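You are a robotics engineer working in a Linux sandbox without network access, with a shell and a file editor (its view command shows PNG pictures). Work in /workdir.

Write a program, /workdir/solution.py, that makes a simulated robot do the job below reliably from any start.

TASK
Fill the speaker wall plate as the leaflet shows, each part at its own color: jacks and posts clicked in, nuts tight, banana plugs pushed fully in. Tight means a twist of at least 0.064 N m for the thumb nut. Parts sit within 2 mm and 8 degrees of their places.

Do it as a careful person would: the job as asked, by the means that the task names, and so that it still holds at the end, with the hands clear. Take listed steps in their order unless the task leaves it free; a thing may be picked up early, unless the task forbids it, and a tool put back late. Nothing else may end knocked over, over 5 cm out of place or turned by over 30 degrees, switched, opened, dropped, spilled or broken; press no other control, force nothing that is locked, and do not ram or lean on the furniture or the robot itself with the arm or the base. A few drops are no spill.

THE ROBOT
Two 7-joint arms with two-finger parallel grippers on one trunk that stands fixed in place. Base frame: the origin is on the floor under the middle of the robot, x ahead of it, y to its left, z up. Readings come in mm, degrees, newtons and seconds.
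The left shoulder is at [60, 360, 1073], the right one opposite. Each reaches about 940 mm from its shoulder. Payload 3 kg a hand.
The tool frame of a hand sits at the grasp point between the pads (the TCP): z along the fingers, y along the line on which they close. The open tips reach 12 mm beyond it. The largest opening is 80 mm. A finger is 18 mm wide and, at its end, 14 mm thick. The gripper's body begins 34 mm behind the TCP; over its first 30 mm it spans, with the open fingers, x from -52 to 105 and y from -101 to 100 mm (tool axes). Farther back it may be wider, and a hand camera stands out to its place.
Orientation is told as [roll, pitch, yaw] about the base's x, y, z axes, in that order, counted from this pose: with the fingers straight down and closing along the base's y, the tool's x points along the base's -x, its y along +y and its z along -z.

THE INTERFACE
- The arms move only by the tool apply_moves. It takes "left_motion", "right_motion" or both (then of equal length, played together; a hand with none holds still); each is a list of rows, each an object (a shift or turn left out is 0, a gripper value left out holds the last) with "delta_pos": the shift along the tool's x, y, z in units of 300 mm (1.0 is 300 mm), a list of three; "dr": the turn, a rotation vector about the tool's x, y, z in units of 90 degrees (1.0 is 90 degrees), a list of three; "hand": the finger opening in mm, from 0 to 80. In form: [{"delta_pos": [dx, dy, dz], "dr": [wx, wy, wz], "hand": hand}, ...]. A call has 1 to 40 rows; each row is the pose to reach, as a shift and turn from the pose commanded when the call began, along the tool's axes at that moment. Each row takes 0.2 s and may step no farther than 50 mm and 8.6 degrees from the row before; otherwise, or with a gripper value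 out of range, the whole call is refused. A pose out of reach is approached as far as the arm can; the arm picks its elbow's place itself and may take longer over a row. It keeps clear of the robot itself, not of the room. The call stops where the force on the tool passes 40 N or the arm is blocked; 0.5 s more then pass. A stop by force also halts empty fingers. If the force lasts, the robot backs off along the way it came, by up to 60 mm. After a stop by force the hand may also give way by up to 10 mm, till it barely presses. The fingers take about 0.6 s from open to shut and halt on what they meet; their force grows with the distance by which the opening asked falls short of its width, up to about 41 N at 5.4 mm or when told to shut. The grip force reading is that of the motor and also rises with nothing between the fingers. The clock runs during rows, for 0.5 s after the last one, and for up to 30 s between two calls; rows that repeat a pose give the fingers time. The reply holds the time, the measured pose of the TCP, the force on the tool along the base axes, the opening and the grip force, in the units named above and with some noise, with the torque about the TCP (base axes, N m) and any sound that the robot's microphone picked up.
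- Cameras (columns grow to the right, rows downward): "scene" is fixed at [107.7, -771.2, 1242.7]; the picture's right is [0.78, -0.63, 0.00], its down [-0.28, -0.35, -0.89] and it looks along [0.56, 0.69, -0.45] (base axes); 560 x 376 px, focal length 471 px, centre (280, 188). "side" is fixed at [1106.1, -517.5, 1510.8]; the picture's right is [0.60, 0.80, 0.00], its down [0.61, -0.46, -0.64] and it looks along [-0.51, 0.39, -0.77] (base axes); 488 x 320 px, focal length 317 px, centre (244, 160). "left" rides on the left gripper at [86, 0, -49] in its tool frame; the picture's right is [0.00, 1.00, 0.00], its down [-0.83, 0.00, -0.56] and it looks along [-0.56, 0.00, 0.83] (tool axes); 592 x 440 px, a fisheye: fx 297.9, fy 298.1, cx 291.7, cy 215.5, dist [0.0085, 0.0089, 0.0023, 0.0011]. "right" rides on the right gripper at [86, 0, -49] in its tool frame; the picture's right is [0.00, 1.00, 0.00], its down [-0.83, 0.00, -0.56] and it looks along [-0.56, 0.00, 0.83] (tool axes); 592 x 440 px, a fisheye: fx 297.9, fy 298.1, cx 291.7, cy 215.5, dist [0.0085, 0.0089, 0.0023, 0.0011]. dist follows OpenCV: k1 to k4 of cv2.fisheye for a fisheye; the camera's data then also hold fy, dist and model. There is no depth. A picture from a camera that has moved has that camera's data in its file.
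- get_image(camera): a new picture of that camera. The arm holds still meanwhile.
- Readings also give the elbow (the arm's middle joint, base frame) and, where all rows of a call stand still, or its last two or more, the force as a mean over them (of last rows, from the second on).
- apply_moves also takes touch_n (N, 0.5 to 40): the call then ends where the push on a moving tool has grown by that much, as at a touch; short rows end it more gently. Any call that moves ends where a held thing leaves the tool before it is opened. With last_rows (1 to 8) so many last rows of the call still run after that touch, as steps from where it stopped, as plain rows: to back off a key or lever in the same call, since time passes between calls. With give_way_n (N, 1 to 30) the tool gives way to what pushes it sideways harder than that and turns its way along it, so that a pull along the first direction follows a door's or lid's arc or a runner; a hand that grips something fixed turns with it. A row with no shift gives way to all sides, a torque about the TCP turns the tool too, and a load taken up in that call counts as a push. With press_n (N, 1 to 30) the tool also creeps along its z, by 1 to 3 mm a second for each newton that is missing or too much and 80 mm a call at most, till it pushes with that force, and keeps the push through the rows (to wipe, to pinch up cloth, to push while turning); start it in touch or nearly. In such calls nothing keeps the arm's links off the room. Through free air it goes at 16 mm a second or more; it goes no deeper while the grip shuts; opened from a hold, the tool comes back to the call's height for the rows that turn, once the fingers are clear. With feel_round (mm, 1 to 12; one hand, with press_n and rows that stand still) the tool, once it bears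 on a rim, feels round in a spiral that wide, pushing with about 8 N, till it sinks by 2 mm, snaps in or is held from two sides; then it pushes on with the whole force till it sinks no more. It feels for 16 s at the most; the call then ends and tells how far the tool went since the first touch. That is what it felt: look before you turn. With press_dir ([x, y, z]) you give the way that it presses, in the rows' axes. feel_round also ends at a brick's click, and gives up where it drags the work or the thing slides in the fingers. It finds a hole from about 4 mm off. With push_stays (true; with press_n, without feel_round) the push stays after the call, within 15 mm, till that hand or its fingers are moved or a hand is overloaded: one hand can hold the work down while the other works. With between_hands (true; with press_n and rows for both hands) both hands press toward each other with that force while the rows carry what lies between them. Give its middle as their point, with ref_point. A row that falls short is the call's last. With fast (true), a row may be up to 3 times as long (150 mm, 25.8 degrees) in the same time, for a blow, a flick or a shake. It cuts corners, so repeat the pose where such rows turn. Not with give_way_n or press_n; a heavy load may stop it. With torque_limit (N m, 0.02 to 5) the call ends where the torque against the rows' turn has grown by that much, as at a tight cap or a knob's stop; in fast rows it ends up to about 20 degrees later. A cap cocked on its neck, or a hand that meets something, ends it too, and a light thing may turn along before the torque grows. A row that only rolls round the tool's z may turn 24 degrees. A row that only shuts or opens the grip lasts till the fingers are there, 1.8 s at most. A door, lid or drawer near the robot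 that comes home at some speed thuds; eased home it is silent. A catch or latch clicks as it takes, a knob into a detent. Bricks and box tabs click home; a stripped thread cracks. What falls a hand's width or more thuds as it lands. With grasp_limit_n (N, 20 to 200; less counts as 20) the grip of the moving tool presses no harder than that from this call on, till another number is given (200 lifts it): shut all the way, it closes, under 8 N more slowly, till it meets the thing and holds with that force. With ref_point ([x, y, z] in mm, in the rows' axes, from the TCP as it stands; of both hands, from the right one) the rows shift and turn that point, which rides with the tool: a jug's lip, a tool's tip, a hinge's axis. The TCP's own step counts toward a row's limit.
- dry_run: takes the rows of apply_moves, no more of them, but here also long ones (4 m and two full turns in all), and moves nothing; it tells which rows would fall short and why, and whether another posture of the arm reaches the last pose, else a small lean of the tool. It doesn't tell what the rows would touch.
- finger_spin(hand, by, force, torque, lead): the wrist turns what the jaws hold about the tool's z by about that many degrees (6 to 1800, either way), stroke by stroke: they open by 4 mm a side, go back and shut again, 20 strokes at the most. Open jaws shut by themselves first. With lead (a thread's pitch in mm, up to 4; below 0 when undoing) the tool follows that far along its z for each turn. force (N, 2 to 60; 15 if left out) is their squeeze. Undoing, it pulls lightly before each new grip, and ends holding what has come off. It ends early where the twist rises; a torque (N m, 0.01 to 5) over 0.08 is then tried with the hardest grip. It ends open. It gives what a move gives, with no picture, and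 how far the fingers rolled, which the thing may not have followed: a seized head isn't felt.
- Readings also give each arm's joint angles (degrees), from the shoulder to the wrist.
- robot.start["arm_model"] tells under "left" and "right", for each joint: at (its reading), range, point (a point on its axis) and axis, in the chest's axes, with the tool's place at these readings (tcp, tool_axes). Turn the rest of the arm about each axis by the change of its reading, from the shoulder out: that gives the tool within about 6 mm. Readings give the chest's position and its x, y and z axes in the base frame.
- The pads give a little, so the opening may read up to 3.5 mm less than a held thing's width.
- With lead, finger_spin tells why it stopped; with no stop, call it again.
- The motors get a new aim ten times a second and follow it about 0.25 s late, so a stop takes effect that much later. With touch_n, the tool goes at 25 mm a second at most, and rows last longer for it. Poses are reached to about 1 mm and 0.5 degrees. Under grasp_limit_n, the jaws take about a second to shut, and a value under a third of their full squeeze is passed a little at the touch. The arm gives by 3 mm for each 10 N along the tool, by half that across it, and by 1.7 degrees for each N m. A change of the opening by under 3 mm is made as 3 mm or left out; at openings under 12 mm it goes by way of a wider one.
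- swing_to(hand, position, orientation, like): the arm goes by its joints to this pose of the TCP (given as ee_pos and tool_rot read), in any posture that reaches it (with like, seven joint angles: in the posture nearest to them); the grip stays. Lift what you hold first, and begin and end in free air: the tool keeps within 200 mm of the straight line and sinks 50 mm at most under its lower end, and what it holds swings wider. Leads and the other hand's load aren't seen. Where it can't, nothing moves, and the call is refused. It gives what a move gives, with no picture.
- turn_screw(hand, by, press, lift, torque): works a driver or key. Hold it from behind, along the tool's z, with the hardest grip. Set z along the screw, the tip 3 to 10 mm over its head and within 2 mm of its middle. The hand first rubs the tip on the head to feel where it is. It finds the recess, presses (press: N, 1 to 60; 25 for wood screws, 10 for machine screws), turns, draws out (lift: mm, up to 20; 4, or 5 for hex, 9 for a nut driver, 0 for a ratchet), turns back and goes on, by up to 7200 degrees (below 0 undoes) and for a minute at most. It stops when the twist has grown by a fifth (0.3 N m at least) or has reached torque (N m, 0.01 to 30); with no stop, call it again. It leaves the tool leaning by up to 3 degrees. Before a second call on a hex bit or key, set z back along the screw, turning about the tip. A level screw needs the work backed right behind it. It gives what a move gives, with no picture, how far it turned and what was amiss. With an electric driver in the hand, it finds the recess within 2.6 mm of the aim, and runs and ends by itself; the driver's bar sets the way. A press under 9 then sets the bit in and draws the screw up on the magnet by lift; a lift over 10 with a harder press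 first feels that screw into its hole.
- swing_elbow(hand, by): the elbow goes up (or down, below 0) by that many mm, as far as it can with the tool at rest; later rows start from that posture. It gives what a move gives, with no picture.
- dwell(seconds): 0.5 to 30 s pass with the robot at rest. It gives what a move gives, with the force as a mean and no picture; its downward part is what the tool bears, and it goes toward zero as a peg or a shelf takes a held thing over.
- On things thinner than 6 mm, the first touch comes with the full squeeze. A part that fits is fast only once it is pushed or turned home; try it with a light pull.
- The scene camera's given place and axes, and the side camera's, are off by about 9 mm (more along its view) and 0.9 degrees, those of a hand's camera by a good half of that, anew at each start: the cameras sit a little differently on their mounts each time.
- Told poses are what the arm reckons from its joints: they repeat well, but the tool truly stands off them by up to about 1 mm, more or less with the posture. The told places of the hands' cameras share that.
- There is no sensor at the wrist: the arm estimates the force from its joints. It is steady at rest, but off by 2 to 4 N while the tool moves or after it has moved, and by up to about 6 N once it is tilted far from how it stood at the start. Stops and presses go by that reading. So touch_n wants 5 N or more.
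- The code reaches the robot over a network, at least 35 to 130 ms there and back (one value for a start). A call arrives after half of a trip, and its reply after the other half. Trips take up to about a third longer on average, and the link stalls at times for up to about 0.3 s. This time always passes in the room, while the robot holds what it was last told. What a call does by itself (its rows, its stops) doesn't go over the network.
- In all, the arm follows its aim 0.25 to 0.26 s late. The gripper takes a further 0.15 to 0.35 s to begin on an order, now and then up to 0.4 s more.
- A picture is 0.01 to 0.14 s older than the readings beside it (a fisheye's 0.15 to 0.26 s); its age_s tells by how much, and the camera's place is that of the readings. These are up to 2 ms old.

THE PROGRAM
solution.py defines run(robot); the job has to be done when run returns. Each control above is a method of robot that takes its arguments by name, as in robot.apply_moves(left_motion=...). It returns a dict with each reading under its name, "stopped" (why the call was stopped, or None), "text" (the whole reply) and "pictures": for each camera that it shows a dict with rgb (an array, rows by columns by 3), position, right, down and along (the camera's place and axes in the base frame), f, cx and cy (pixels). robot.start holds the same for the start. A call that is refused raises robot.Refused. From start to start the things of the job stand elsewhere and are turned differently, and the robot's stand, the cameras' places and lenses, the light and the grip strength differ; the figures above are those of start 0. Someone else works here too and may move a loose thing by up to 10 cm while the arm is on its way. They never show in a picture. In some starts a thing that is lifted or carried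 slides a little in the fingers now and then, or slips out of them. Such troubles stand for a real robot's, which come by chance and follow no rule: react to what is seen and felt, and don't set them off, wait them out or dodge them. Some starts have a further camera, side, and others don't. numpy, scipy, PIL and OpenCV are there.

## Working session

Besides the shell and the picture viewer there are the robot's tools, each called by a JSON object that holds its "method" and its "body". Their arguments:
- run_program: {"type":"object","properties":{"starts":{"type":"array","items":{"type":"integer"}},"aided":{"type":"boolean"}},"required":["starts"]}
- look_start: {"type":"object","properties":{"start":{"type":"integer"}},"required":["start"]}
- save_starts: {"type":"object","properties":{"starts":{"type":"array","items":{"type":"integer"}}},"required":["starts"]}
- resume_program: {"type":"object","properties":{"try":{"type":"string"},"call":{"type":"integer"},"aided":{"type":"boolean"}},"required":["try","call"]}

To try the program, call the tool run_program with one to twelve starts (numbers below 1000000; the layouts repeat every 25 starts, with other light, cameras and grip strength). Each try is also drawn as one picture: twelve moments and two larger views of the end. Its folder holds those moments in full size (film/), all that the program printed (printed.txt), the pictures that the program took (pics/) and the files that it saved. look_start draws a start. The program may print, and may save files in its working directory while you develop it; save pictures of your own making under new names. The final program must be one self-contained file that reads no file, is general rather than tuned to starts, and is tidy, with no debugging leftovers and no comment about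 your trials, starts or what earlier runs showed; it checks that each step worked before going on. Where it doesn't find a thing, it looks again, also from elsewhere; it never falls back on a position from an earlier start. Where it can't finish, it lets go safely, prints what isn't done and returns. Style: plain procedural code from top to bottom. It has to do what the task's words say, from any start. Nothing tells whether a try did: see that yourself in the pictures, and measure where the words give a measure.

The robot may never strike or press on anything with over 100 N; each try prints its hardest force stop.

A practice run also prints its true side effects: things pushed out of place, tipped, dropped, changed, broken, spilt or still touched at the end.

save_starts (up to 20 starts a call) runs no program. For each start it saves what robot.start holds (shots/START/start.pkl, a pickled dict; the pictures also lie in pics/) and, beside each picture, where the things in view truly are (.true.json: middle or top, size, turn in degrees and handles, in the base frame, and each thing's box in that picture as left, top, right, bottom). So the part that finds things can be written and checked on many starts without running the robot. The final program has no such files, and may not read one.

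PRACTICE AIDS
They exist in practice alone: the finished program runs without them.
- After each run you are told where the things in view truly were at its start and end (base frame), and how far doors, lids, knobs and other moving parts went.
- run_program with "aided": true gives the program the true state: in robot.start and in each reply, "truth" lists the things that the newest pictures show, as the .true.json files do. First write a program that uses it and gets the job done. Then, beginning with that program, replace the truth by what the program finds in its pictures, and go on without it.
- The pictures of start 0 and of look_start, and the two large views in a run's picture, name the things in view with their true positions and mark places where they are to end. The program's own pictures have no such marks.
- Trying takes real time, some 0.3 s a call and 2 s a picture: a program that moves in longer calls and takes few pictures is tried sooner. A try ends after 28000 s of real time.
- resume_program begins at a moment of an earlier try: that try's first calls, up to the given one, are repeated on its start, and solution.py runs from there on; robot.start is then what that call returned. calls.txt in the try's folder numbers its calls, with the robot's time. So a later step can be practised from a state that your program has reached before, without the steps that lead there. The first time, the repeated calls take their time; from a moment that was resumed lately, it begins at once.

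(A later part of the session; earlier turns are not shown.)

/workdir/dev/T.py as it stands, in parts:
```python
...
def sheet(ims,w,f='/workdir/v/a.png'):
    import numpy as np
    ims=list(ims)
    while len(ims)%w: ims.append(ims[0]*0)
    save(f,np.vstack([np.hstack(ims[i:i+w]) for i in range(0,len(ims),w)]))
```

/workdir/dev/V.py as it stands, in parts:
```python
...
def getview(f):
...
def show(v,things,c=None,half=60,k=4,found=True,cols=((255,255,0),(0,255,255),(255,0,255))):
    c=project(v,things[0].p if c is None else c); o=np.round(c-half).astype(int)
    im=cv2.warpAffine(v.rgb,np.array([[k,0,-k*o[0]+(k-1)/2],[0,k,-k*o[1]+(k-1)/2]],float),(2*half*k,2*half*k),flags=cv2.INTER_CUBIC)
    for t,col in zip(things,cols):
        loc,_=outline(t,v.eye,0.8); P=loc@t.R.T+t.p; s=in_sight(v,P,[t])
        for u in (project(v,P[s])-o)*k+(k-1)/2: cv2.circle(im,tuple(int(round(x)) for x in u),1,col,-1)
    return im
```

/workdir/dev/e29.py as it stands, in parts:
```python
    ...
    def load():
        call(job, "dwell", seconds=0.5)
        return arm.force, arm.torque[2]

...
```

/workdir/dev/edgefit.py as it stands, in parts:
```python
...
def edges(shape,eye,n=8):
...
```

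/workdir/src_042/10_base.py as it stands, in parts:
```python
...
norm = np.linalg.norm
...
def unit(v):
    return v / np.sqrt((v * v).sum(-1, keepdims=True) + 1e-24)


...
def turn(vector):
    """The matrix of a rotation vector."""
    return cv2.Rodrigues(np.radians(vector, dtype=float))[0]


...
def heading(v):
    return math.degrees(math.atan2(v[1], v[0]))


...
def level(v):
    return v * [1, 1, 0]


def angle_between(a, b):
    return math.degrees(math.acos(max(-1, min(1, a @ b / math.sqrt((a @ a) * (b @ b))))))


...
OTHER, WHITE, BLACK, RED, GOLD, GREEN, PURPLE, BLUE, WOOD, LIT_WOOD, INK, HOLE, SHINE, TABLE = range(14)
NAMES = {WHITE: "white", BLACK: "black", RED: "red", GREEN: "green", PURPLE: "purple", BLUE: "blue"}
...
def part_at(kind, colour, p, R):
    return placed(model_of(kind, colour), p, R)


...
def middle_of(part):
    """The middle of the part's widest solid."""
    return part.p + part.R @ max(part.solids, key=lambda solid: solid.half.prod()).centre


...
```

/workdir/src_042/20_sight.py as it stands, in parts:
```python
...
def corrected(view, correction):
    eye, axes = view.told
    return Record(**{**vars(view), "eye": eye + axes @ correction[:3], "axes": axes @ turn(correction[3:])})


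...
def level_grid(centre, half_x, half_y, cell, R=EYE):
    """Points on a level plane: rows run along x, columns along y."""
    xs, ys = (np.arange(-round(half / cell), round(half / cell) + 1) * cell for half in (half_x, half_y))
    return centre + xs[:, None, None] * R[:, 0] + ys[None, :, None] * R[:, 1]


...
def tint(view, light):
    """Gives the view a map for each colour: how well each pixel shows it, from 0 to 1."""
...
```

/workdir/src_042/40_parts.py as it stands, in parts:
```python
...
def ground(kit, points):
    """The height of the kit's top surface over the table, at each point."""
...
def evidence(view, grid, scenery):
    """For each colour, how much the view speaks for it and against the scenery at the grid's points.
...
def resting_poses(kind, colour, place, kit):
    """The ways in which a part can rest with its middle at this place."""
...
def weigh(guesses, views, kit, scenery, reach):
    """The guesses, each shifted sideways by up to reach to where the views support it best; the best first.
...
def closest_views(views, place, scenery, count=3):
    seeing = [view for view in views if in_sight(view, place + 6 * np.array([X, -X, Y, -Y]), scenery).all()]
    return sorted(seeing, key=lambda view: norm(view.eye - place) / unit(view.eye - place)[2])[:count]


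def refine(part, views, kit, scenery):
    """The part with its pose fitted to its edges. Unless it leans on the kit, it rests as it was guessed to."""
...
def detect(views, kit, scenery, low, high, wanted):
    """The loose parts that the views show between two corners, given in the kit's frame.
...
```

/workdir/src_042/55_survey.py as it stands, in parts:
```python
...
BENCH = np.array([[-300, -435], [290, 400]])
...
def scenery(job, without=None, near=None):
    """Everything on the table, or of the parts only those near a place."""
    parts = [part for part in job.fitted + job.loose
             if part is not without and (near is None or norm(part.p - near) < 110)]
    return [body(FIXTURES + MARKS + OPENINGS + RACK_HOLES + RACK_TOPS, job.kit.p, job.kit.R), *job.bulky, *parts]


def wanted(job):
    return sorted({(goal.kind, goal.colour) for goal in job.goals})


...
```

```bash
cd /workdir && cat dev/r3.py dev/T.py; cat src/20_sight.py
```

```text
from V import *
import re,sys,os
for run in sys.argv[1:]:
    D=f'/workdir/runs/{run}'
    ss=sorted(int(f[1:5]) for f in os.listdir(D) if f[0]=='s' and f.endswith('pkl') and f[1].isdigit())
    vs=sorted(int(f[1:5]) for f in os.listdir(D) if f[0]=='v' and f.endswith('pkl'))
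    job=pickle.load(open(f'{D}/s{ss[1]:04d}.pkl','rb'))
    views=[]
    for k in vs:
        if k>ss[1]: break
        v=getview(f'{D}/v{k:04d}.pkl'); a=next(a for a in job.arms if a.name==v.arm.name)
        views.append(tint(corrected(v,a.correction),a.light))
    old=job.loose; job.loose=[]
    low, high = np.maximum(job.edges[0] - 5, BENCH[0]), np.minimum(job.edges[1] + 5, BENCH[1])
    t=time.time(); new=detect(views,job.kit,scenery(job),low,high,wanted(job))
    d=lambda p:"%s %s %s tilt %.0f share %.2f match %.2f"%(NAMES[p.colour],p.kind,np.round((p.p-job.kit.p)@job.kit.R,0),angle_between(Z,p.R[:,2]),p.share,p.match)
    same=lambda a,b:a.kind==b.kind and a.colour==b.colour and norm(a.p-b.p)<3
    print(run,len(old),len(new),'%.0fs'%(time.time()-t))
    for p in old:
        if not any(same(p,q) for q in new): print('   gone',d(p))
    for p in new:
        if not any(same(p,q) for q in old): print('   new ',d(p))
    for p in new:
        if p.share+p.match<0.8: print('   weak',d(p))
    sys.stdout.flush()
import sys,pickle,time,glob; sys.path.insert(0,'/workdir/dev')
from sv2 import CS
from cam import save
def load(*names):
    g=sys._getframe(1).f_globals
    for f in sorted(glob.glob('/workdir/src/*.py')):
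        if not names or any(f.split('/')[-1].startswith(n) for n in names): exec(compile(open(f).read(),f,'exec'),g)
    g['np'].set_printoptions(precision=2,suppress=True,linewidth=200)
S12=(0,3,5,8,9,11,13,15,17,18,20,21)
def shots(s): return pickle.load(open(f'/workdir/runs/020_start{s}/shots.pkl','rb'))
def truth(s): return pickle.load(open(f'/workdir/runs/020_start{s}/start.pkl','rb'))['truth']
def sheet(ims,w,f='/workdir/v/a.png'):
    import numpy as np
    ims=list(ims)
    while len(ims)%w: ims.append(ims[0]*0)
    save(f,np.vstack([np.hstack(ims[i:i+w]) for i in range(0,len(ims),w)]))


# ------------------------------------------------------------------ cameras

def view_of(picture, correction=np.zeros(6)):
    """A picture with its camera's pose, corrected by a shift and a turn in the camera's axes."""
    axes = np.stack([picture["right"], picture["down"], picture["along"]], 1).astype(float)
    view = Record(rgb=np.ascontiguousarray(picture["rgb"]), dist=picture.get("dist"),
                  focal=np.array([picture["f"], picture.get("fy", picture["f"])]),
                  centre=np.array([picture["cx"], picture["cy"]]) - 0.5,
                  told=(np.array(picture["position"], float), Rotation.from_matrix(axes).as_matrix()),
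                  screens=[], tints=None)
    view.smooth = np.uint16(200 * cv2.GaussianBlur(np.sqrt(view.rgb.astype(np.float32) * 255 + 500), (0, 0), 0.6))
    return corrected(view, correction)


def corrected(view, correction):
    eye, axes = view.told
    return Record(**{**vars(view), "eye": eye + axes @ correction[:3], "axes": axes @ turn(correction[3:])})


def project(view, points):
    x, y, z = np.moveaxis((points - view.eye) @ view.axes, -1, 0)
    if view.dist is None:
        scale = 1 / np.maximum(z, 1e-3)
    else:
        r = np.hypot(x, y) + 1e-9
        angle = np.arctan2(r, z)
        scale = angle * np.polyval([*view.dist[::-1], 1], angle * angle) / r
    return np.stack([x * scale, y * scale], -1) * view.focal + view.centre


def sample(image, pixels, how=cv2.INTER_LINEAR):
    """The image's values at a grid of pixel positions."""
    return cv2.remap(image, pixels.astype(np.float32), None, how)


def trace(eye, rays, thing, shrink=0.0):
    """For each ray: at what multiple of its length it first meets the thing, and on which colour."""
    eye, rays = (eye - thing.p) @ thing.R, thing.R.T @ rays.T + 1e-9
    depth, colour = np.full(rays.shape[1], np.inf), np.zeros(rays.shape[1], int)
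    flat = rays[0] ** 2 + rays[1] ** 2
    for solid in thing.solids:
        start, half = eye - solid.centre, solid.half - shrink
        if half[2] <= 0:
            continue
        middle, span = -start[:, None] / rays, half[:, None] / np.abs(rays)
        if solid.round:
            closest = -(start[0] * rays[0] + start[1] * rays[1]) / flat
            square = closest ** 2 - (start[0] ** 2 + start[1] ** 2 - half[0] ** 2) / flat
            middle[:2], span[:2] = closest, np.sign(square) * np.sqrt(np.abs(square))
        enter, leave = (middle - span).max(0), (middle + span).min(0)
        hit = (enter < leave) & (enter > 0) & (enter < depth)
        depth[hit], colour[hit] = enter[hit], solid.colour
    return depth, colour


def in_sight(view, points, screens=()):
    """Which points the view shows: inside its picture, and behind neither a hand nor the screens."""
    flat = points.reshape(-1, 3)
    pixels, size = project(view, flat), np.array(view.rgb.shape[1::-1])
    seen = ((pixels > 4) & (pixels < size - 5)).all(1)
    if view.dist is not None:
        seen &= norm(pixels - view.centre, axis=1) < 0.525 * size[0]
    for screen in [*view.screens, *screens]:
        seen[seen] = trace(view.eye, flat[seen] - view.eye, screen, 0.15)[0] > 1
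    return seen.reshape(points.shape[:-1])


def level_grid(centre, half_x, half_y, cell, R=EYE):
    """Points on a level plane: rows run along x, columns along y."""
    xs, ys = (np.arange(-round(half / cell), round(half / cell) + 1) * cell for half in (half_x, half_y))
    return centre + xs[:, None, None] * R[:, 0] + ys[None, :, None] * R[:, 1]


# ------------------------------------------------------------------ colours

def ramp(values, none, full):
    return np.clip((values - none) / (full - none), 0, 1)


def chroma(rgb):
    logs = np.log(rgb + 12)
    return logs - logs.mean(-1, keepdims=True)


def balance(view, kit):
    """What white and the table look like to this camera, from a view of the plate."""
    def median(points, screens):
        return np.median(sample(view.rgb, project(view, points))[in_sight(view, points, screens)], 0)

    white = median(level_grid(kit.p + PLATE_TOP * Z, 50, 78, 4, kit.R), [])
    table = median(level_grid(kit.p, 130, 180, 6, kit.R), [body(FIXTURES, kit.p, kit.R)])
    return np.r_[white / white.mean(), chroma(table * white.mean() / white)]


def tint(view, light):
    """Gives the view a map for each colour: how well each pixel shows it, from 0 to 1."""
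    rgb = (cv2.GaussianBlur(view.rgb.astype(np.float32), (0, 0), 0.7) / light[:3]).astype(np.float32)
    hue, rich, bright = cv2.split(cv2.cvtColor(rgb + 5, cv2.COLOR_RGB2HSV))

    def shade(middle, width, least):
        return ramp(np.abs(wrap(hue - middle)), width + 9, width) * ramp(rich, least - 0.12, least) * ramp(bright, 16, 32)

    maps = np.zeros((TABLE + 1, *hue.shape), np.float32)
    table_hue = cv2.cvtColor(np.exp(light[None, None, 3:]).astype(np.float32), cv2.COLOR_RGB2HSV)[0, 0]
    maps[BLUE] = shade(219, 14, 0.57 if abs(table_hue[0] - 219) > 30 else max(0.5, table_hue[1] + 0.24))
    maps[TABLE] = ramp(norm(chroma(rgb) - light[3:], axis=2), 0.22, 0.12) * ramp(bright, 22, 42) * (1 - maps[BLUE])
    maps[RED] = shade(2, 12, 0.5)
    maps[GREEN] = shade(135, 28, 0.38)
    maps[PURPLE] = shade(268, 20, 0.4)
    maps[GOLD] = shade(43, 15, 0.33) * ramp(bright, 25, 55)
    maps[WOOD] = shade(40, 12, 0.18) * ramp(rich + bright / 1100, 0.8, 0.68)
    maps[LIT_WOOD] = maps[WOOD] * ramp(bright, 70, 110)
    maps[WHITE] = ramp(rich, 0.24, 0.14) * ramp(bright, 70, 130)
    maps[SHINE] = np.maximum(maps[GOLD], ramp(rich, 0.5, 0.3) * ramp(rgb[..., 0], 200, 235))
    coloured = maps[[TABLE, RED, GREEN, PURPLE, BLUE]].max(0)
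    maps[BLACK] = ramp(bright, 120, 80) * (1 - np.maximum(coloured, maps[GOLD] * ramp(bright, 45, 80)))
    maps[HOLE] = ramp(bright, 150, 80) * (1 - maps[[GREEN, PURPLE, BLUE]].max(0))
    maps[INK] = ramp(rgb.min(2), 250, 60)
    view.tints = np.uint8(maps * 255 + 0.5)
    return view


def tints_at(view, pixels):
    return np.stack([sample(tint, pixels) for tint in view.tints]) / np.float32(255)


# ------------------------------------------------------------------ fitting shapes to edges

def outline(thing, eye, spacing=1.5):
    """Points on the thing's edges and contours as seen from the eye, with their tangents."""
    eye = (eye - thing.p) @ thing.R
    points, tangents = [], []

    def line(middle, axis, half):
        count = int(min(2 * half / spacing, 16))
        steps = (np.arange(count) - (count - 1) / 2) * 1.8 * half / max(count, 1)
        points.append(middle + steps[:, None] * EYE[axis])
        tangents.append(np.tile(EYE[axis], (count, 1)))

    for solid in thing.solids:
        centre, half = solid.centre, solid.half
        levels = (1, -1) if half[2] > 0.1 else (1,)
        if solid.round:
            count = int(np.clip(2 * np.pi * half[0] / spacing, 10, 32))
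            angles = np.arange(count) * 2 * np.pi / count
            spokes = np.stack([np.cos(angles), np.sin(angles), 0 * angles], 1)
            for side in levels:
                points.append(centre + half[0] * spokes + side * half[2] * Z)
                tangents.append(cross(Z, spokes))
            away = level(eye - centre)
            aside = math.degrees(math.acos(min(1, half[0] / (norm(away) + 1e-9))))
            for side in (1, -1):
                line(centre + half[0] * turn(side * aside * Z) @ unit(away), 2, half[2])
        else:
            for i in (1, -1):
                for j in levels:
                    line(centre + half * [0, i, j], 0, half[0])
                    line(centre + half * [i, 0, j], 1, half[1])
                    line(centre + half * [i, j, 0], 2, half[2])
    return np.vstack(points), np.vstack(tangents)


def find_edges(view, thing, reach, screens=()):
    """Searches the picture across each visible edge of the thing, up to reach pixels either way.

    Gives the edge points in the thing's frame, the pixels found for them, the directions
    across the edges, and how clear each edge is (0 to 1).
    """
    local, tangents = outline(thing, view.eye)
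    points, tangents = local @ thing.R.T + thing.p, tangents @ thing.R.T
    seen = in_sight(view, points, [thing, *screens])
    local, points, tangents = local[seen], points[seen], tangents[seen]
    if not len(points):
        return local, np.zeros((0, 2)), np.zeros((0, 2)), np.zeros(0)
    rays = points - view.eye
    aside = 0.2 * unit(cross(tangents, rays))
    before, after = (trace(view.eye, rays + side * aside, thing)[1] for side in (-1, 1))
    pixels = project(view, points)
    along = unit(project(view, points + 0.1 * tangents) - pixels)
    across = project(view, points + aside) - pixels
    across = unit(across - along * (across * along).sum(1, keepdims=True))

    steps = np.arange(-reach - 2, reach + 2.01, 0.25)
    lines = pixels[:, None] + steps[:, None] * across[:, None]
    rows = np.arange(len(lines))
    slope = norm(ndimage.gaussian_filter1d(sample(view.smooth, lines, cv2.INTER_CUBIC) / 50, 2, 1, 1), axis=2)
    tints = tints_at(view, lines)
    change = 12 * ndimage.gaussian_filter1d(tints[after, rows] - tints[before, rows], 4, 1, 1)
    fitting = np.where((before == after)[:, None], 0.3, np.clip(change, 0, 1))
    merit = np.minimum(slope / 25, 1.5) * fitting * np.exp(-0.5 * (steps / reach) ** 2)
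    peak = np.zeros(slope.shape, bool)
    peak[:, 4:-4] = ((slope >= np.roll(slope, 1, 1)) & (slope > np.roll(slope, -1, 1)))[:, 4:-4]
    best = np.clip((merit * peak).argmax(1), 1, len(steps) - 2)
    left, top, right = (slope[rows, best + i] for i in (-1, 0, 1))
    offset = steps[best] + 0.125 * np.clip((left - right) / (left - 2 * top + right - 1e-9), -1, 1)
    return local, pixels + offset[:, None] * across, across, np.minimum(3 * (merit * peak)[rows, best], 1)


def edge_errors(view, p, R, edges):
    local, pixels, across, clearness = edges
    return ((project(view, local @ R.T + p) - pixels) * across).sum(1) * clearness


def settle(thing, views, spread, reaches=(4, 3, 2, 1.5), screens=(), frame=EYE):
    """The thing, moved until its edges lie on those in the views.

    spread tells how far it may plausibly shift along, and turn about, the frame's axes.
    The result's match is the share of its edges that were found where they belong.
    """
    spread = np.array(spread, float)

    def moved(x):
        step = x * spread
        return thing.p + frame @ step[:3], turn(frame @ step[3:]) @ thing.R

    def errors(x):
        p, R = moved(x)
        return np.concatenate([edge_errors(view, p, R, found) for view, found in zip(views, edges)])

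    def softened(x):
        e = errors(x) / (0.3 * reach)
        return np.r_[1.5 * x, np.sign(e) * np.sqrt(np.log1p(e * e))]

    x = np.zeros(6)
    for reach in reaches:
        edges = [find_edges(view, body(thing.solids, *moved(x)), reach, screens) for view in views]
        x = least_squares(softened, x, max_nfev=8).x
    clearness = np.concatenate([found[3] for found in edges])
    close = np.abs(errors(x)) < 0.8 * clearness
    p, R = moved(x)
    return Record(**{**vars(thing), "p": p, "R": R, "match": (clearness * close).sum() / max(len(close), 20)})
```

```bash
cd /workdir && grep "survey" runs/042_start171/log.txt | cut -c1-120 | awk '$1==53 || $1==449 || $1==492'; ls runs/042_start171/v*.pkl | sed 's#runs/042_start171/##g' | tr '\n' ' '
```

```text
53 t82/213 survey red nut [-124.  -207.8   -0.4] tilt 0 head 0 share 0.78 match 0.80 
53 t82/213 survey black nut [-106.7 -280.5   -0.1] tilt 1 head 0 share 0.67 match 0.82 
53 t82/213 survey red nut [ -79.3 -136.5    0.1] tilt 1 head 0 share 0.74 match 0.76 
53 t82/213 survey red plug [  24.7 -319.4   20.2] tilt 0 head -0 share 0.72 match 0.69 
53 t82/213 survey white bushing [-130.5    2.     6.1] tilt 0 head -0 share 0.89 match 0.57 
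53 t82/213 survey red post [ 10.3 140.7   8.2] tilt 90 head 18 share 0.86 match 0.55 
53 t82/213 survey red post [-11.8 273.3  21.3] tilt 0 head -0 share 0.85 match 0.55 
53 t82/213 survey black plug [  24.1 -181.3   20.4] tilt 1 head -0 share 0.57 match 0.69 
53 t82/213 survey black nut [-130.2 -123.8   -0.2] tilt 0 head -0 share 0.66 match 0.59 
53 t82/213 survey green jack [ 63.8 230.2  15.9] tilt 0 head -1 share 0.76 match 0.54 
53 t82/213 survey black plug [  24.3 -273.7   19.9] tilt 1 head -0 share 0.60 match 0.62 
53 t82/213 survey white bushing [-125.1  -42.8    5.8] tilt 0 head -0 share 0.87 match 0.47 
53 t82/213 survey white bushing [-180.    90.9    5.7] tilt 0 head 0 share 0.85 match 0.47 
53 t82/213 survey red plug [  24.2 -226.9   20.2] tilt 1 head -0 share 0.60 match 0.59 
53 t82/213 survey white bushing [-165.1  220.8    5.9] tilt 0 head 0 share 0.81 match 0.40 
53 t82/213 survey black post [ 28.7 333.2   8.2] tilt 90 head 170 share 0.50 match 0.51 
53 t82/213 survey purple jack [ 91.9 282.3  10.1] tilt 83 head 85 share 0.81 match 0.34 
53 t82/213 survey blue jack [88.  70.4 10.4] tilt 86 head 98 share 0.80 match 0.32 
53 t82/213 survey white bushing [-217.2  366.9   10.6] tilt 90 head -17 share 0.46 match 0.38 
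53 t82/213 survey black nut [ 15.3 238.3   9.7] tilt 83 head -98 share 0.42 match 0.21 
449 t704/1181 survey black nut [-106.9 -280.6   -0.2] tilt 0 head -0 share 0.72 match 0.73 
449 t704/1181 survey red nut [-123.  -208.    -0.4] tilt 0 head 0 share 0.75 match 0.70 
449 t704/1181 survey red plug [  24.4 -319.8   20.2] tilt 1 head -0 share 0.68 match 0.69 
449 t704/1181 survey black plug [  23.8 -182.    19.9] tilt 1 head -0 share 0.54 match 0.64 
449 t704/1181 survey black nut [-128.8 -124.4   -0.4] tilt 0 head 0 share 0.63 match 0.53 
449 t704/1181 survey red nut [ -78.7 -136.5   -0.4] tilt 0 head -0 share 0.73 match 0.45 
449 t704/1181 survey red plug [  24.2 -227.9   20.6] tilt 0 head -0 share 0.57 match 0.50 
449 t704/1181 survey black plug [  24.4 -274.1   20.5] tilt 0 head -0 share 0.55 match 0.49 
449 t704/1181 survey black nut [ 17.  235.9   8.6] tilt 84 head -105 share 0.45 match 0.26 
492 t776/1297 survey red nut [-124.  -207.9   -0.3] tilt 0 head -0 share 0.77 match 0.75 
492 t776/1297 survey black nut [-106.8 -280.4    0. ] tilt 1 head -0 share 0.69 match 0.77 
492 t776/1297 survey red nut [ -78.7 -136.6   -0.3] tilt 0 head -0 share 0.74 match 0.71 
492 t776/1297 survey red plug [  24.5 -319.8   20. ] tilt 0 head -0 share 0.70 match 0.69 
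492 t776/1297 survey black plug [  24.5 -182.2   20.4] tilt 1 head -1 share 0.56 match 0.67 
492 t776/1297 survey red plug [  24.3 -227.7   20. ] tilt 1 head -0 share 0.63 match 0.59 
492 t776/1297 survey black nut [-130.1 -123.8   -0.3] tilt 0 head -0 share 0.61 match 0.56 
492 t776/1297 survey black plug [  24.6 -273.9   20. ] tilt 0 head -0 share 0.46 match 0.62 
492 t776/1297 survey black nut [  2.  236.8   9. ] tilt 86 head -32 share 0.56 match 0.23 
v0003.pkl v0005.pkl v0007.pkl v0013.pkl v0016.pkl v0018.pkl v0020.pkl v0022.pkl v0024.pkl v0026.pkl v0028.pkl v0030.pkl v0032.pkl v0034.pkl v0036.pkl v0039.pkl v0041.pkl v0043.pkl v0045.pkl v0047.pkl v0049.pkl v0051.pkl v0053.pkl v0057.pkl v0059.pkl v0068.pkl v0081.pkl v0091.pkl v0093.pkl v0106.pkl v0108.pkl v0118.pkl v0128.pkl v0140.pkl v0149.pkl v0151.pkl v0164.pkl v0166.pkl v0176.pkl v0186.pkl v0199.pkl v0207.pkl v0209.pkl v0218.pkl v0228.pkl v0234.pkl v0236.pkl v0245.pkl v0253.pkl v0260.pkl v0262.pkl v0271.pkl v0279.pkl v0285.pkl v0287.pkl v0296.pkl v0307.pkl v0313.pkl v0315.pkl v0324.pkl v0333.pkl v0335.pkl v0345.pkl v0355.pkl v0366.pkl v0368.pkl v0382.pkl v0384.pkl v0394.pkl v0404.pkl v0415.pkl v0417.pkl v0419.pkl v0421.pkl v0423.pkl v0425.pkl v0427.pkl v0429.pkl v0433.pkl v0435.pkl v0437.pkl v0439.pkl v0441.pkl v0443.pkl v0445.pkl v0447.pkl v0449.pkl v0452.pkl v0457.pkl v0459.pkl v0461.pkl v0463.pkl v0465.pkl v0467.pkl v0469.pkl v0471.pkl v0474.pkl v0478.pkl v0480.pkl v0482.pkl v0484.pkl v0486.pkl v0488.pkl v0490.pkl v0492.pkl v0495.pkl v0505.pkl v0507.pkl v0509.pkl v0511.pkl v0513.pkl v0515.pkl v0517.pkl v0519.pkl v0522.pkl v0524.pkl v0526.pkl v0528.pkl v0530.pkl v0532.pkl v0534.pkl v0536.pkl v0538.pkl v0541.pkl v0546.pkl v0548.pkl v0550.pkl v0552.pkl v0554.pkl v0556.pkl v0558.pkl v0560.pkl v0563.pkl v0567.pkl v0569.pkl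 v0571.pkl v0573.pkl v0575.pkl v0577.pkl v0579.pkl v0581.pkl v0584.pkl 
```

```bash
cd /workdir/dev && cat > z1.py <<'E'
from V import *
import os
D='/workdir/runs/042_start171'
ss=sorted(int(f[1:5]) for f in os.listdir(D) if f[0]=='s' and f.endswith('pkl') and f[1].isdigit())
vs=sorted(int(f[1:5]) for f in os.listdir(D) if f[0]=='v' and f.endswith('pkl'))
ims=[]
for lo,hi,s in ((0,53,53),(415,449,449),(457,492,492)):
    job=pickle.load(open(f'{D}/s{s:04d}.pkl','rb'))
    views=[]
    for k in vs:
        if lo<=k<=hi:
            v=getview(f'{D}/v{k:04d}.pkl'); a=next(a for a in job.arms if a.name==v.arm.name)
            views.append(tint(corrected(v,a.correction),a.light))
    job.loose=[]
    sc=scenery(job)
    c=np.array([652,147,749.])
    near=closest_views(views,c+6*Z,sc)
    mid=((c-job.kit.p)@job.kit.R)[:2]
    found=detect(views,job.kit,sc,mid-25,mid+25,wanted(job))
    d=lambda p:"%s %s %s tilt %.0f head %.0f support %.0f share %.2f match %.2f"%(NAMES[p.colour],p.kind,np.round((p.p-job.kit.p)@job.kit.R,0),angle_between(Z,p.R[:,2]),heading(p.R[:,2]),p.support,p.share,getattr(p,'match',-1))
    for g,n in detect.guesses: print('guess',d(g))
    for p in detect.all: print('all',d(p))
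    for p in found: print('found',d(p))
    for yaw in (95,-85):
        R=turn(yaw*Z)@turn(90*Y); t=part_at('post',BLACK,c-0.5*R[:,2]-0.4*Z,R)
        t=refine(t,near,job.kit,sc); t=weigh([t],near,job.kit,sc,0)[0]; print('true',d(t))
    ims+=[show(v,[],c=c,half=45,k=4) for v in near]
sheet(ims,3)
E
python3 z1.py
```

```text
guess black nut [ 15. 228.   9.] tilt 90 head 105 support 147 share 0.47 match -1.00
guess black plug [ 14. 248.   6.] tilt 90 head -105 support 157 share 0.37 match -1.00
guess black post [ 15. 238.   9.] tilt 90 head -90 support 233 share 0.56 match -1.00
guess black nut [ 14. 239.   9.] tilt 90 head -90 support 142 share 0.43 match -1.00
guess red nut [ 11. 225.   0.] tilt 0 head 0 support 32 share -0.04 match -1.00
guess black nut [ 12. 233.   9.] tilt 90 head 90 support 76 share 0.26 match -1.00
guess red nut [  9. 246.   0.] tilt 0 head 0 support 73 share 0.26 match -1.00
all black post [ 15. 237.   8.] tilt 90 head -83 support 258 share 0.60 match 0.40
found black post [ 15. 237.   8.] tilt 90 head -83 support 258 share 0.60 match 0.40
true black post [ 15. 237.   8.] tilt 90 head 94 support 122 share 0.32 match 0.31
true black post [ 15. 238.   8.] tilt 90 head -85 support 276 share 0.71 match 0.50
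guess black nut [ 15. 228.   9.] tilt 90 head 105 support 143 share 0.48 match -1.00
guess black plug [ 12. 250.   6.] tilt 90 head -90 support 144 share 0.30 match -1.00
guess black post [ 14. 238.   9.] tilt 90 head -90 support 266 share 0.63 match -1.00
guess black nut [  9. 248.   0.] tilt 0 head 0 support 79 share 0.28 match -1.00
guess red nut [  9. 248.   0.] tilt 0 head 0 support 95 share 0.33 match -1.00
guess black nut [ 16. 239.   9.] tilt 90 head -105 support 133 share 0.42 match -1.00
guess red nut [ 11. 223.   0.] tilt 0 head 0 support 71 share 0.24 match -1.00
all black post [ 15. 237.   9.] tilt 90 head -85 support 272 share 0.64 match 0.59
found black post [ 15. 237.   9.] tilt 90 head -85 support 272 share 0.64 match 0.59
true black post [ 15. 236.   8.] tilt 90 head 95 support 128 share 0.32 match 0.32
true black post [ 15. 237.   8.] tilt 90 head -85 support 270 share 0.68 match 0.60
guess black nut [ 15. 228.   9.] tilt 90 head 105 support 143 share 0.45 match -1.00
guess black plug [ 12. 250.   6.] tilt 90 head -90 support 154 share 0.33 match -1.00
guess black post [ 14. 238.   9.] tilt 90 head -90 support 235 share 0.56 match -1.00
guess black nut [ 15. 239.   9.] tilt 90 head -105 support 122 share 0.38 match -1.00
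guess red nut [ 10. 223.   0.] tilt 0 head 0 support 52 share 0.18 match -1.00
guess black nut [  9. 244.   0.] tilt 0 head 0 support 78 share 0.26 match -1.00
guess red nut [  9. 246.   0.] tilt 0 head 0 support 72 share 0.01 match -1.00
all black post [ 14. 237.   9.] tilt 90 head -84 support 261 share 0.62 match 0.35
found black post [ 14. 237.   9.] tilt 90 head -84 support 261 share 0.62 match 0.35
true black post [ 14. 237.   8.] tilt 94 head 96 support 115 share 0.29 match 0.28
true black post [ 14. 238.   8.] tilt 90 head -84 support 272 share 0.72 match 0.47
```

View /workdir/v/a.png

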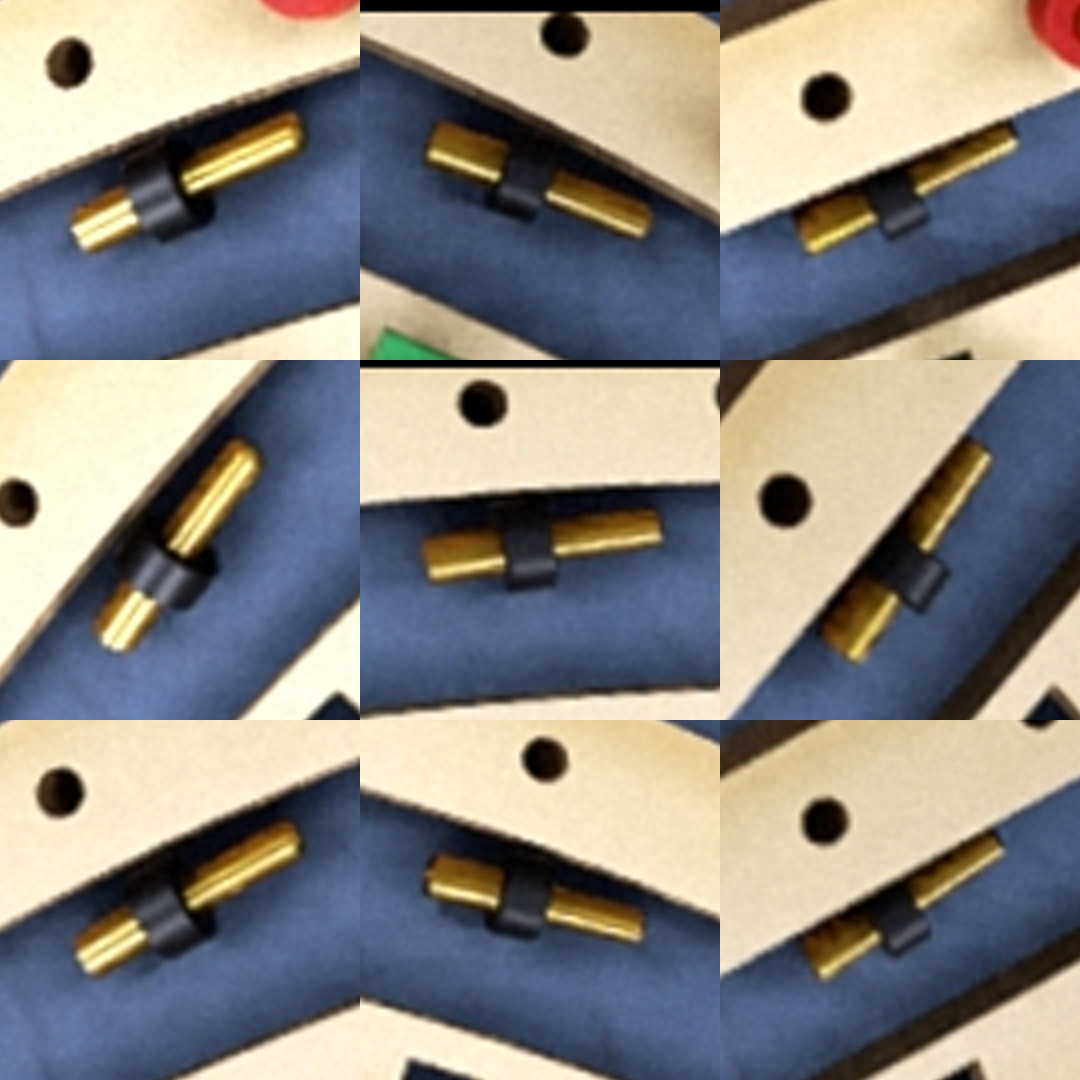

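```bash
cd /workdir/dev && cat > z2.py <<'E'
from V import *
import os
D='/workdir/runs/042_start171'
vs=sorted(int(f[1:5]) for f in os.listdir(D) if f[0]=='v' and f.endswith('pkl'))
ims=[]
for lo,hi,s in ((0,53,53),(415,449,449),(457,492,492)):
    job=pickle.load(open(f'{D}/s{s:04d}.pkl','rb'))
    views=[]
    for k in vs:
        if lo<=k<=hi:
            v=getview(f'{D}/v{k:04d}.pkl'); a=next(a for a in job.arms if a.name==v.arm.name)
            views.append(tint(corrected(v,a.correction),a.light))
    job.loose=[]
    sc=scenery(job); kit=job.kit
    low, high = np.maximum(job.edges[0] - 5, BENCH[0]), np.minimum(job.edges[1] + 5, BENCH[1])
    region = level_grid(kit.p + kit.R @ [*(low + high) / 2, 0], *(high - low) / 2 + 8, 2.5, kit.R)
    grid = region + (ground(kit, region)[..., None] + 10) * Z
    total, count = 0, 0.1
    for view in views:
        maps, telling, _ = evidence(view, grid, sc)
        weight = np.minimum((250 * unit(view.eye - grid)[..., 2] / norm(grid - view.eye, axis=2)) ** 4, 2)
        total, count = total + maps * weight, count + telling[OTHER] * weight
    loc=(region-kit.p)@kit.R
    at=np.unravel_index(norm(loc-[15,233,0],axis=2).argmin(),loc.shape[:2])
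    w=np.s_[at[0]-16:at[0]+17,at[1]-16:at[1]+17]
    for colour in (BLACK,GOLD,SHINE):
        mean = np.maximum(total[colour] / count, 0)
        wide = ndimage.gaussian_filter(mean, 16 / 2.5)
        spots = ndimage.gaussian_filter(mean, 3.5 / 2.5) - wide
        peaks = (spots == ndimage.maximum_filter(spots, int(24 / 2.5)))&(spots>0.08)
        print(s,colour,(peaks&(spots>0.16)&(spots>1.3*wide)).sum(),[(np.round(loc[w][tuple(q)][:2]).tolist(),round(float(spots[w][tuple(q)]),2),round(float(wide[w][tuple(q)]),2)) for q in np.argwhere(peaks[w])])
        ims.append(cv2.resize(np.uint8(np.clip(mean[w],0,1)*255),None,fx=8,fy=8,interpolation=0)[...,None].repeat(3,2))
sheet(ims,3)
E
python3 z2.py
```

```text
53 2 14 [([12.0, 234.0], 0.6, 0.14)]
53 4 14 [([14.0, 249.0], 0.54, 0.09), ([17.0, 222.0], 0.54, 0.08)]
53 12 26 [([-6.0, 202.0], 0.16, 0.09), ([14.0, 249.0], 0.52, 0.11), ([17.0, 222.0], 0.54, 0.11), ([49.0, 202.0], 0.11, 0.03), ([49.0, 264.0], 0.23, 0.07)]
449 2 15 [([12.0, 232.0], 0.59, 0.15)]
449 4 8 [([14.0, 249.0], 0.57, 0.1), ([17.0, 222.0], 0.54, 0.08)]
449 12 12 [([-6.0, 200.0], 0.09, 0.06), ([-6.0, 214.0], 0.09, 0.09), ([14.0, 249.0], 0.52, 0.15), ([17.0, 222.0], 0.52, 0.13), ([52.0, 212.0], 0.19, 0.08), ([54.0, 257.0], 0.29, 0.15)]
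492 2 13 [([12.0, 234.0], 0.65, 0.13), ([44.0, 269.0], 0.1, 0.03)]
492 4 8 [([14.0, 249.0], 0.53, 0.09), ([17.0, 222.0], 0.58, 0.08)]
492 12 13 [([14.0, 249.0], 0.52, 0.1), ([17.0, 222.0], 0.57, 0.09), ([51.0, 204.0], 0.1, 0.03), ([52.0, 257.0], 0.11, 0.04)]
```

View /workdir/v/a.png

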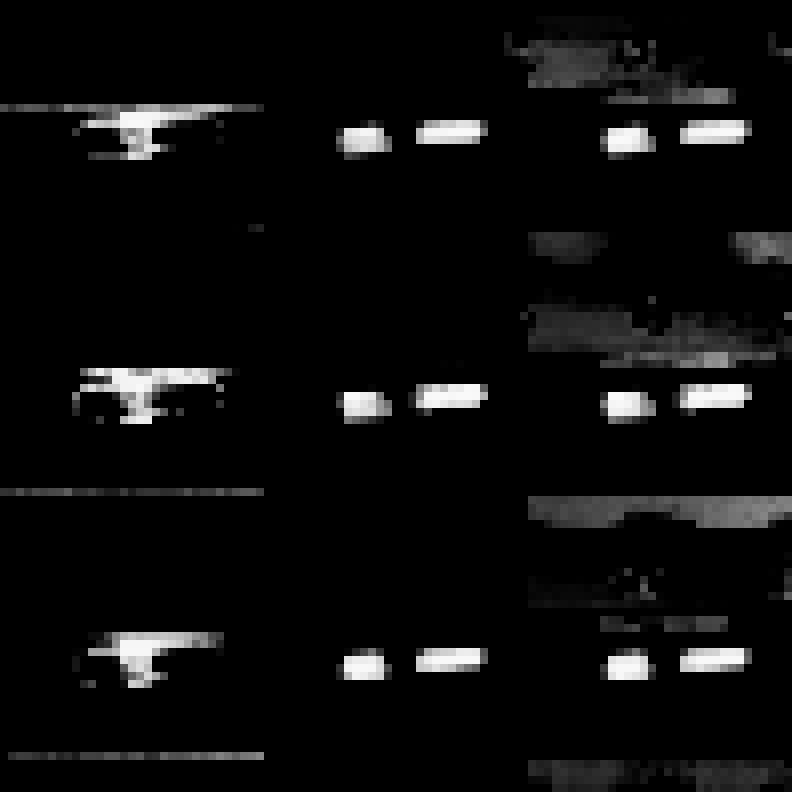

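```bash
cd /workdir/dev && cat > z3.py <<'E'
from V import *
import os
D='/workdir/runs/042_start171'
vs=sorted(int(f[1:5]) for f in os.listdir(D) if f[0]=='v' and f.endswith('pkl'))
for lo,hi,s in ((415,449,449),(457,492,492)):
    job=pickle.load(open(f'{D}/s{s:04d}.pkl','rb'))
    views=[]
    for k in vs:
        if lo<=k<=hi:
            v=getview(f'{D}/v{k:04d}.pkl'); a=next(a for a in job.arms if a.name==v.arm.name)
            views.append(tint(corrected(v,a.correction),a.light))
    job.loose=[]
    sc=scenery(job); kit=job.kit
    low, high = np.maximum(job.edges[0] - 5, BENCH[0]-100), np.minimum(job.edges[1] + 5, BENCH[1])
    c=np.array([652,147,749.])
    found=detect(views,job.kit,sc,low,high,wanted(job))
    d=lambda p:"%s %s %s tilt %.0f head %.0f support %.0f share %.2f match %.2f"%(NAMES[p.colour],p.kind,np.round((p.p-job.kit.p)@job.kit.R,0),angle_between(Z,p.R[:,2]),heading(p.R[:,2]),p.support,p.share,getattr(p,'match',-1))
    for g,n in detect.guesses:
        if norm(g.p-c)<40: print('guess',d(g),[np.round((v.eye-kit.p)@kit.R) for v in n])
    for p in detect.all:
        if norm(p.p-c)<40: print('all',d(p))
    for spot in ([12,232,0],[12,234,0],[14,234,0],[12,236,0]):
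        place=kit.p+kit.R@spot+10*Z
        poses=resting_poses('post',BLACK,place,kit)
        near=closest_views(views, middle_of(poses[0]) + 6 * Z, sc)
        print(spot,len(near),[np.round((v.eye-kit.p)@kit.R) for v in near], near and d(weigh(poses,near,kit,sc,9)[0]))
E
python3 z3.py
```

```text
guess black post [ -9. 227.  22.] tilt 0 head 0 support -204 share -0.92 match -1.00 [array([-79., 204., 202.]), array([ 24., 321., 211.]), array([-104.,  333.,  201.])]
guess black nut [ 15. 239.   9.] tilt 90 head -105 support 137 share 0.44 match -1.00 [array([  7., 200., 241.]), array([-79., 204., 202.]), array([ -2., 127., 212.])]
guess red nut [ 10. 223.   0.] tilt 0 head 0 support 70 share 0.24 match -1.00 [array([  7., 200., 241.]), array([-79., 204., 202.]), array([ -2., 127., 212.])]
guess black nut [ 15. 233.   9.] tilt 90 head 105 support 78 share 0.25 match -1.00 [array([ 24., 321., 211.]), array([  7., 200., 241.]), array([ -44., -118.,  212.])]
guess red nut [ 10. 246.   0.] tilt 0 head 0 support 56 share 0.05 match -1.00 [array([ 24., 321., 211.]), array([  7., 200., 241.]), array([ -44., -118.,  212.])]
guess black nut [ 51. 254.  11.] tilt 0 head 0 support -33 share -0.33 match -1.00 [array([ 24., 321., 211.]), array([  7., 200., 241.]), array([-79., 204., 202.])]
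all black nut [ 17. 236.   9.] tilt 84 head -105 support 137 share 0.45 match 0.26
[12, 232, 0] 2 [array([  7., 200., 241.]), array([ 24., 321., 211.])] black post [ 15. 238.   9.] tilt 90 head -90 support 254 share 0.61 match -1.00
[12, 234, 0] 2 [array([  7., 200., 241.]), array([ 24., 321., 211.])] black post [ 15. 237.   9.] tilt 90 head -90 support 256 share 0.61 match -1.00
[14, 234, 0] 3 [array([  7., 200., 241.]), array([ 24., 321., 211.]), array([-79., 204., 202.])] black post [ 14. 237.   9.] tilt 90 head -90 support 262 share 0.63 match -1.00
[12, 236, 0] 2 [array([  7., 200., 241.]), array([ 24., 321., 211.])] black post [ 15. 238.   9.] tilt 90 head -90 support 255 share 0.61 match -1.00
guess black post [ -9. 229.  22.] tilt 0 head 0 support -224 share -1.03 match -1.00 [array([ 15., 299., 222.]), array([-95., 189., 212.]), array([ 18., 174., 252.])]
guess black nut [ 13. 239.   9.] tilt 90 head -90 support 129 share 0.43 match -1.00 [array([ 15., 299., 222.]), array([ 18., 174., 252.]), array([-95., 189., 212.])]
guess red nut [  9. 223.   0.] tilt 0 head 0 support 55 share 0.19 match -1.00 [array([ 15., 299., 222.]), array([ 18., 174., 252.]), array([-95., 189., 212.])]
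guess black nut [ 15. 233.   9.] tilt 90 head 105 support 112 share 0.33 match -1.00 [array([ 15., 299., 222.]), array([ 18., 174., 252.]), array([  1., 103., 223.])]
guess red nut [ 10. 245.   0.] tilt 0 head 0 support 73 share 0.04 match -1.00 [array([ 15., 299., 222.]), array([ 18., 174., 252.]), array([  1., 103., 223.])]
all black nut [  2. 237.   9.] tilt 86 head -32 support 114 share 0.56 match 0.23
[12, 232, 0] 3 [array([ 15., 299., 222.]), array([ 18., 174., 252.]), array([  1., 103., 223.])] black post [ 15. 238.   9.] tilt 90 head -90 support 224 share 0.55 match -1.00
[12, 234, 0] 3 [array([ 15., 299., 222.]), array([ 18., 174., 252.]), array([  1., 103., 223.])] black post [ 15. 239.   9.] tilt 90 head -90 support 222 share 0.54 match -1.00
[14, 234, 0] 3 [array([ 15., 299., 222.]), array([ 18., 174., 252.]), array([  1., 103., 223.])] black post [ 14. 239.   9.] tilt 90 head -90 support 247 share 0.57 match -1.00
[12, 236, 0] 3 [array([ 15., 299., 222.]), array([ 18., 174., 252.]), array([  1., 103., 223.])] black post [ 15. 238.   9.] tilt 90 head -90 support 227 share 0.55 match -1.00
```

```bash
cd /workdir/dev && cat r2.py; cat > z4.py <<'E'
from V import *
import os
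D='/workdir/runs/042_start167'
ims=[]
for ks,s in (((289,291),285),((324,326),320),((335,337),331),((347,349),343)):
    job=pickle.load(open(f'{D}/s{s:04d}.pkl','rb'))
    views=[getview(f'{D}/v{k:04d}.pkl') for k in ks]
    t=min(views[1].d['truth'],key=lambda t:norm(np.array(t['centre'])-[610,79,747])); print(t)
    c=np.array(t['centre'],float)
    job.loose=[p for p in job.loose if norm(p.p-c)>20]
    sc=scenery(job); kit=job.kit
    mid=((c-kit.p)@kit.R)[:2]
    found=detect(views,job.kit,sc,mid-16,mid+16,[('bushing',WHITE)])
    d=lambda p:"%s %s %s tilt %.0f head %.0f support %.0f share %.2f match %.2f"%(NAMES[p.colour],p.kind,np.round((p.p-job.kit.p)@job.kit.R,0),angle_between(Z,p.R[:,2]),heading(p.R[:,2]),p.support,p.share,getattr(p,'match',-1))
    for p in detect.all:
        print('all',d(p))
        for m,r in p.rivals: print('    %.2f'%m,d(r))
    u=part_at('bushing',WHITE,level(c)+(kit.p[2]+7.85)*Z,turn(180*Y))
    u2=weigh([refine(u,views,kit,sc)],views,kit,sc,0)[0]; print('true',d(u2))
    ims+=[show(v,[],c=c,half=35,k=4) for v in views]
sheet(ims,4)
E
python3 z4.py
```

```text
from V import *
import re,sys,os
def cases(run):
    L=open(f'/workdir/runs/{run}/log.txt').read().split('\n')
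    out=[];state=None;opt=None
    for l in L:
        m=re.match(r'(\d+) t\S+ (.*)',l)
        if not m: continue
        n,t=int(m[1]),m[2]
        if t.startswith('STEP'): state=n;opt=None;cur=None
        elif t.startswith('option') and opt is None:
            w=t.split(); opt=(w[2],w[3],np.array([float(x) for x in re.search(r'\[(.*?)\]',t)[1].split()])); cur=[state,opt,[],None]; out.append(cur)
        elif t.startswith('again') and cur: cur[2].append(t); cur[3]=n
    return [c for c in out if c[3]]
for run in sys.argv[1:]:
    vs=sorted(int(f[1:5]) for f in os.listdir(f'/workdir/runs/{run}') if f[0]=='v' and f.endswith('pkl'))
    for state,opt,old,n in cases(run):
        job=pickle.load(open(f'/workdir/runs/{run}/s{state:04d}.pkl','rb'))
        views=[getview(f'/workdir/runs/{run}/v{k:04d}.pkl') for k in vs if state<k<=n][-2:]
        part=min((p for p in job.loose if p.kind==opt[1] and NAMES[p.colour]==opt[0]),key=lambda p:norm(p.p-opt[2]))
        new=[]
        def note_parts(job,tag,parts):
            for p in parts: new.append("%s %s %s tilt %.0f share %.2f match %.2f"%(NAMES[p.colour],p.kind,np.round((p.p-job.kit.p)@job.kit.R,1),angle_between(Z,p.R[:,2]),p.share,p.match))
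        find_again.__globals__["note_parts"]=note_parts
        try: find_again(job,part,views)
        except Setback as e: pass
        o=[re.sub(r' head \S+','',x[6:].split(' |')[0]).strip() for x in old]
        if o!=new: print(run,n,'\n  OLD',o,'\n  NEW',new,flush=True)
    print(run,'done',flush=True)
{'name': 'insulating bushing', 'centre': [613.0, 78.0, 747.0], 'size': [21.0, 21.0, 14.0], 'yaw': 60.0, 'tilt': 180, 'foot_top_z': [740.0, 755.0]}
all white bushing [ 25. 167.   6.] tilt 0 head 59 support 273 share 0.68 match 0.43
    1.21 white bushing [ 29. 168.   8.] tilt 180 head -166 support 289 share 0.80 match 0.29
    1.37 white bushing [ 25. 167.   6.] tilt 0 head 59 support 273 share 0.68 match 0.43
    1.10 white bushing [ 22. 167.  11.] tilt 90 head -2 support 264 share 0.72 match 0.27
    1.21 white bushing [ 29. 167.  11.] tilt 90 head -177 support 255 share 0.71 match 0.41
    1.16 white bushing [ 28. 170.   9.] tilt 56 head -126 support 251 share 0.64 match 0.37
true white bushing [ 27. 167.   8.] tilt 180 head 1 support 257 share 0.68 match 0.42Traceback (most recent call last):
  File "/workdir/dev/z4.py", line 8, in <module>
    t=min(views[1].d['truth'],key=lambda t:norm(np.array(t['centre'])-[610,79,747])); print(t)
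ValueError: min() iterable argument is empty
```

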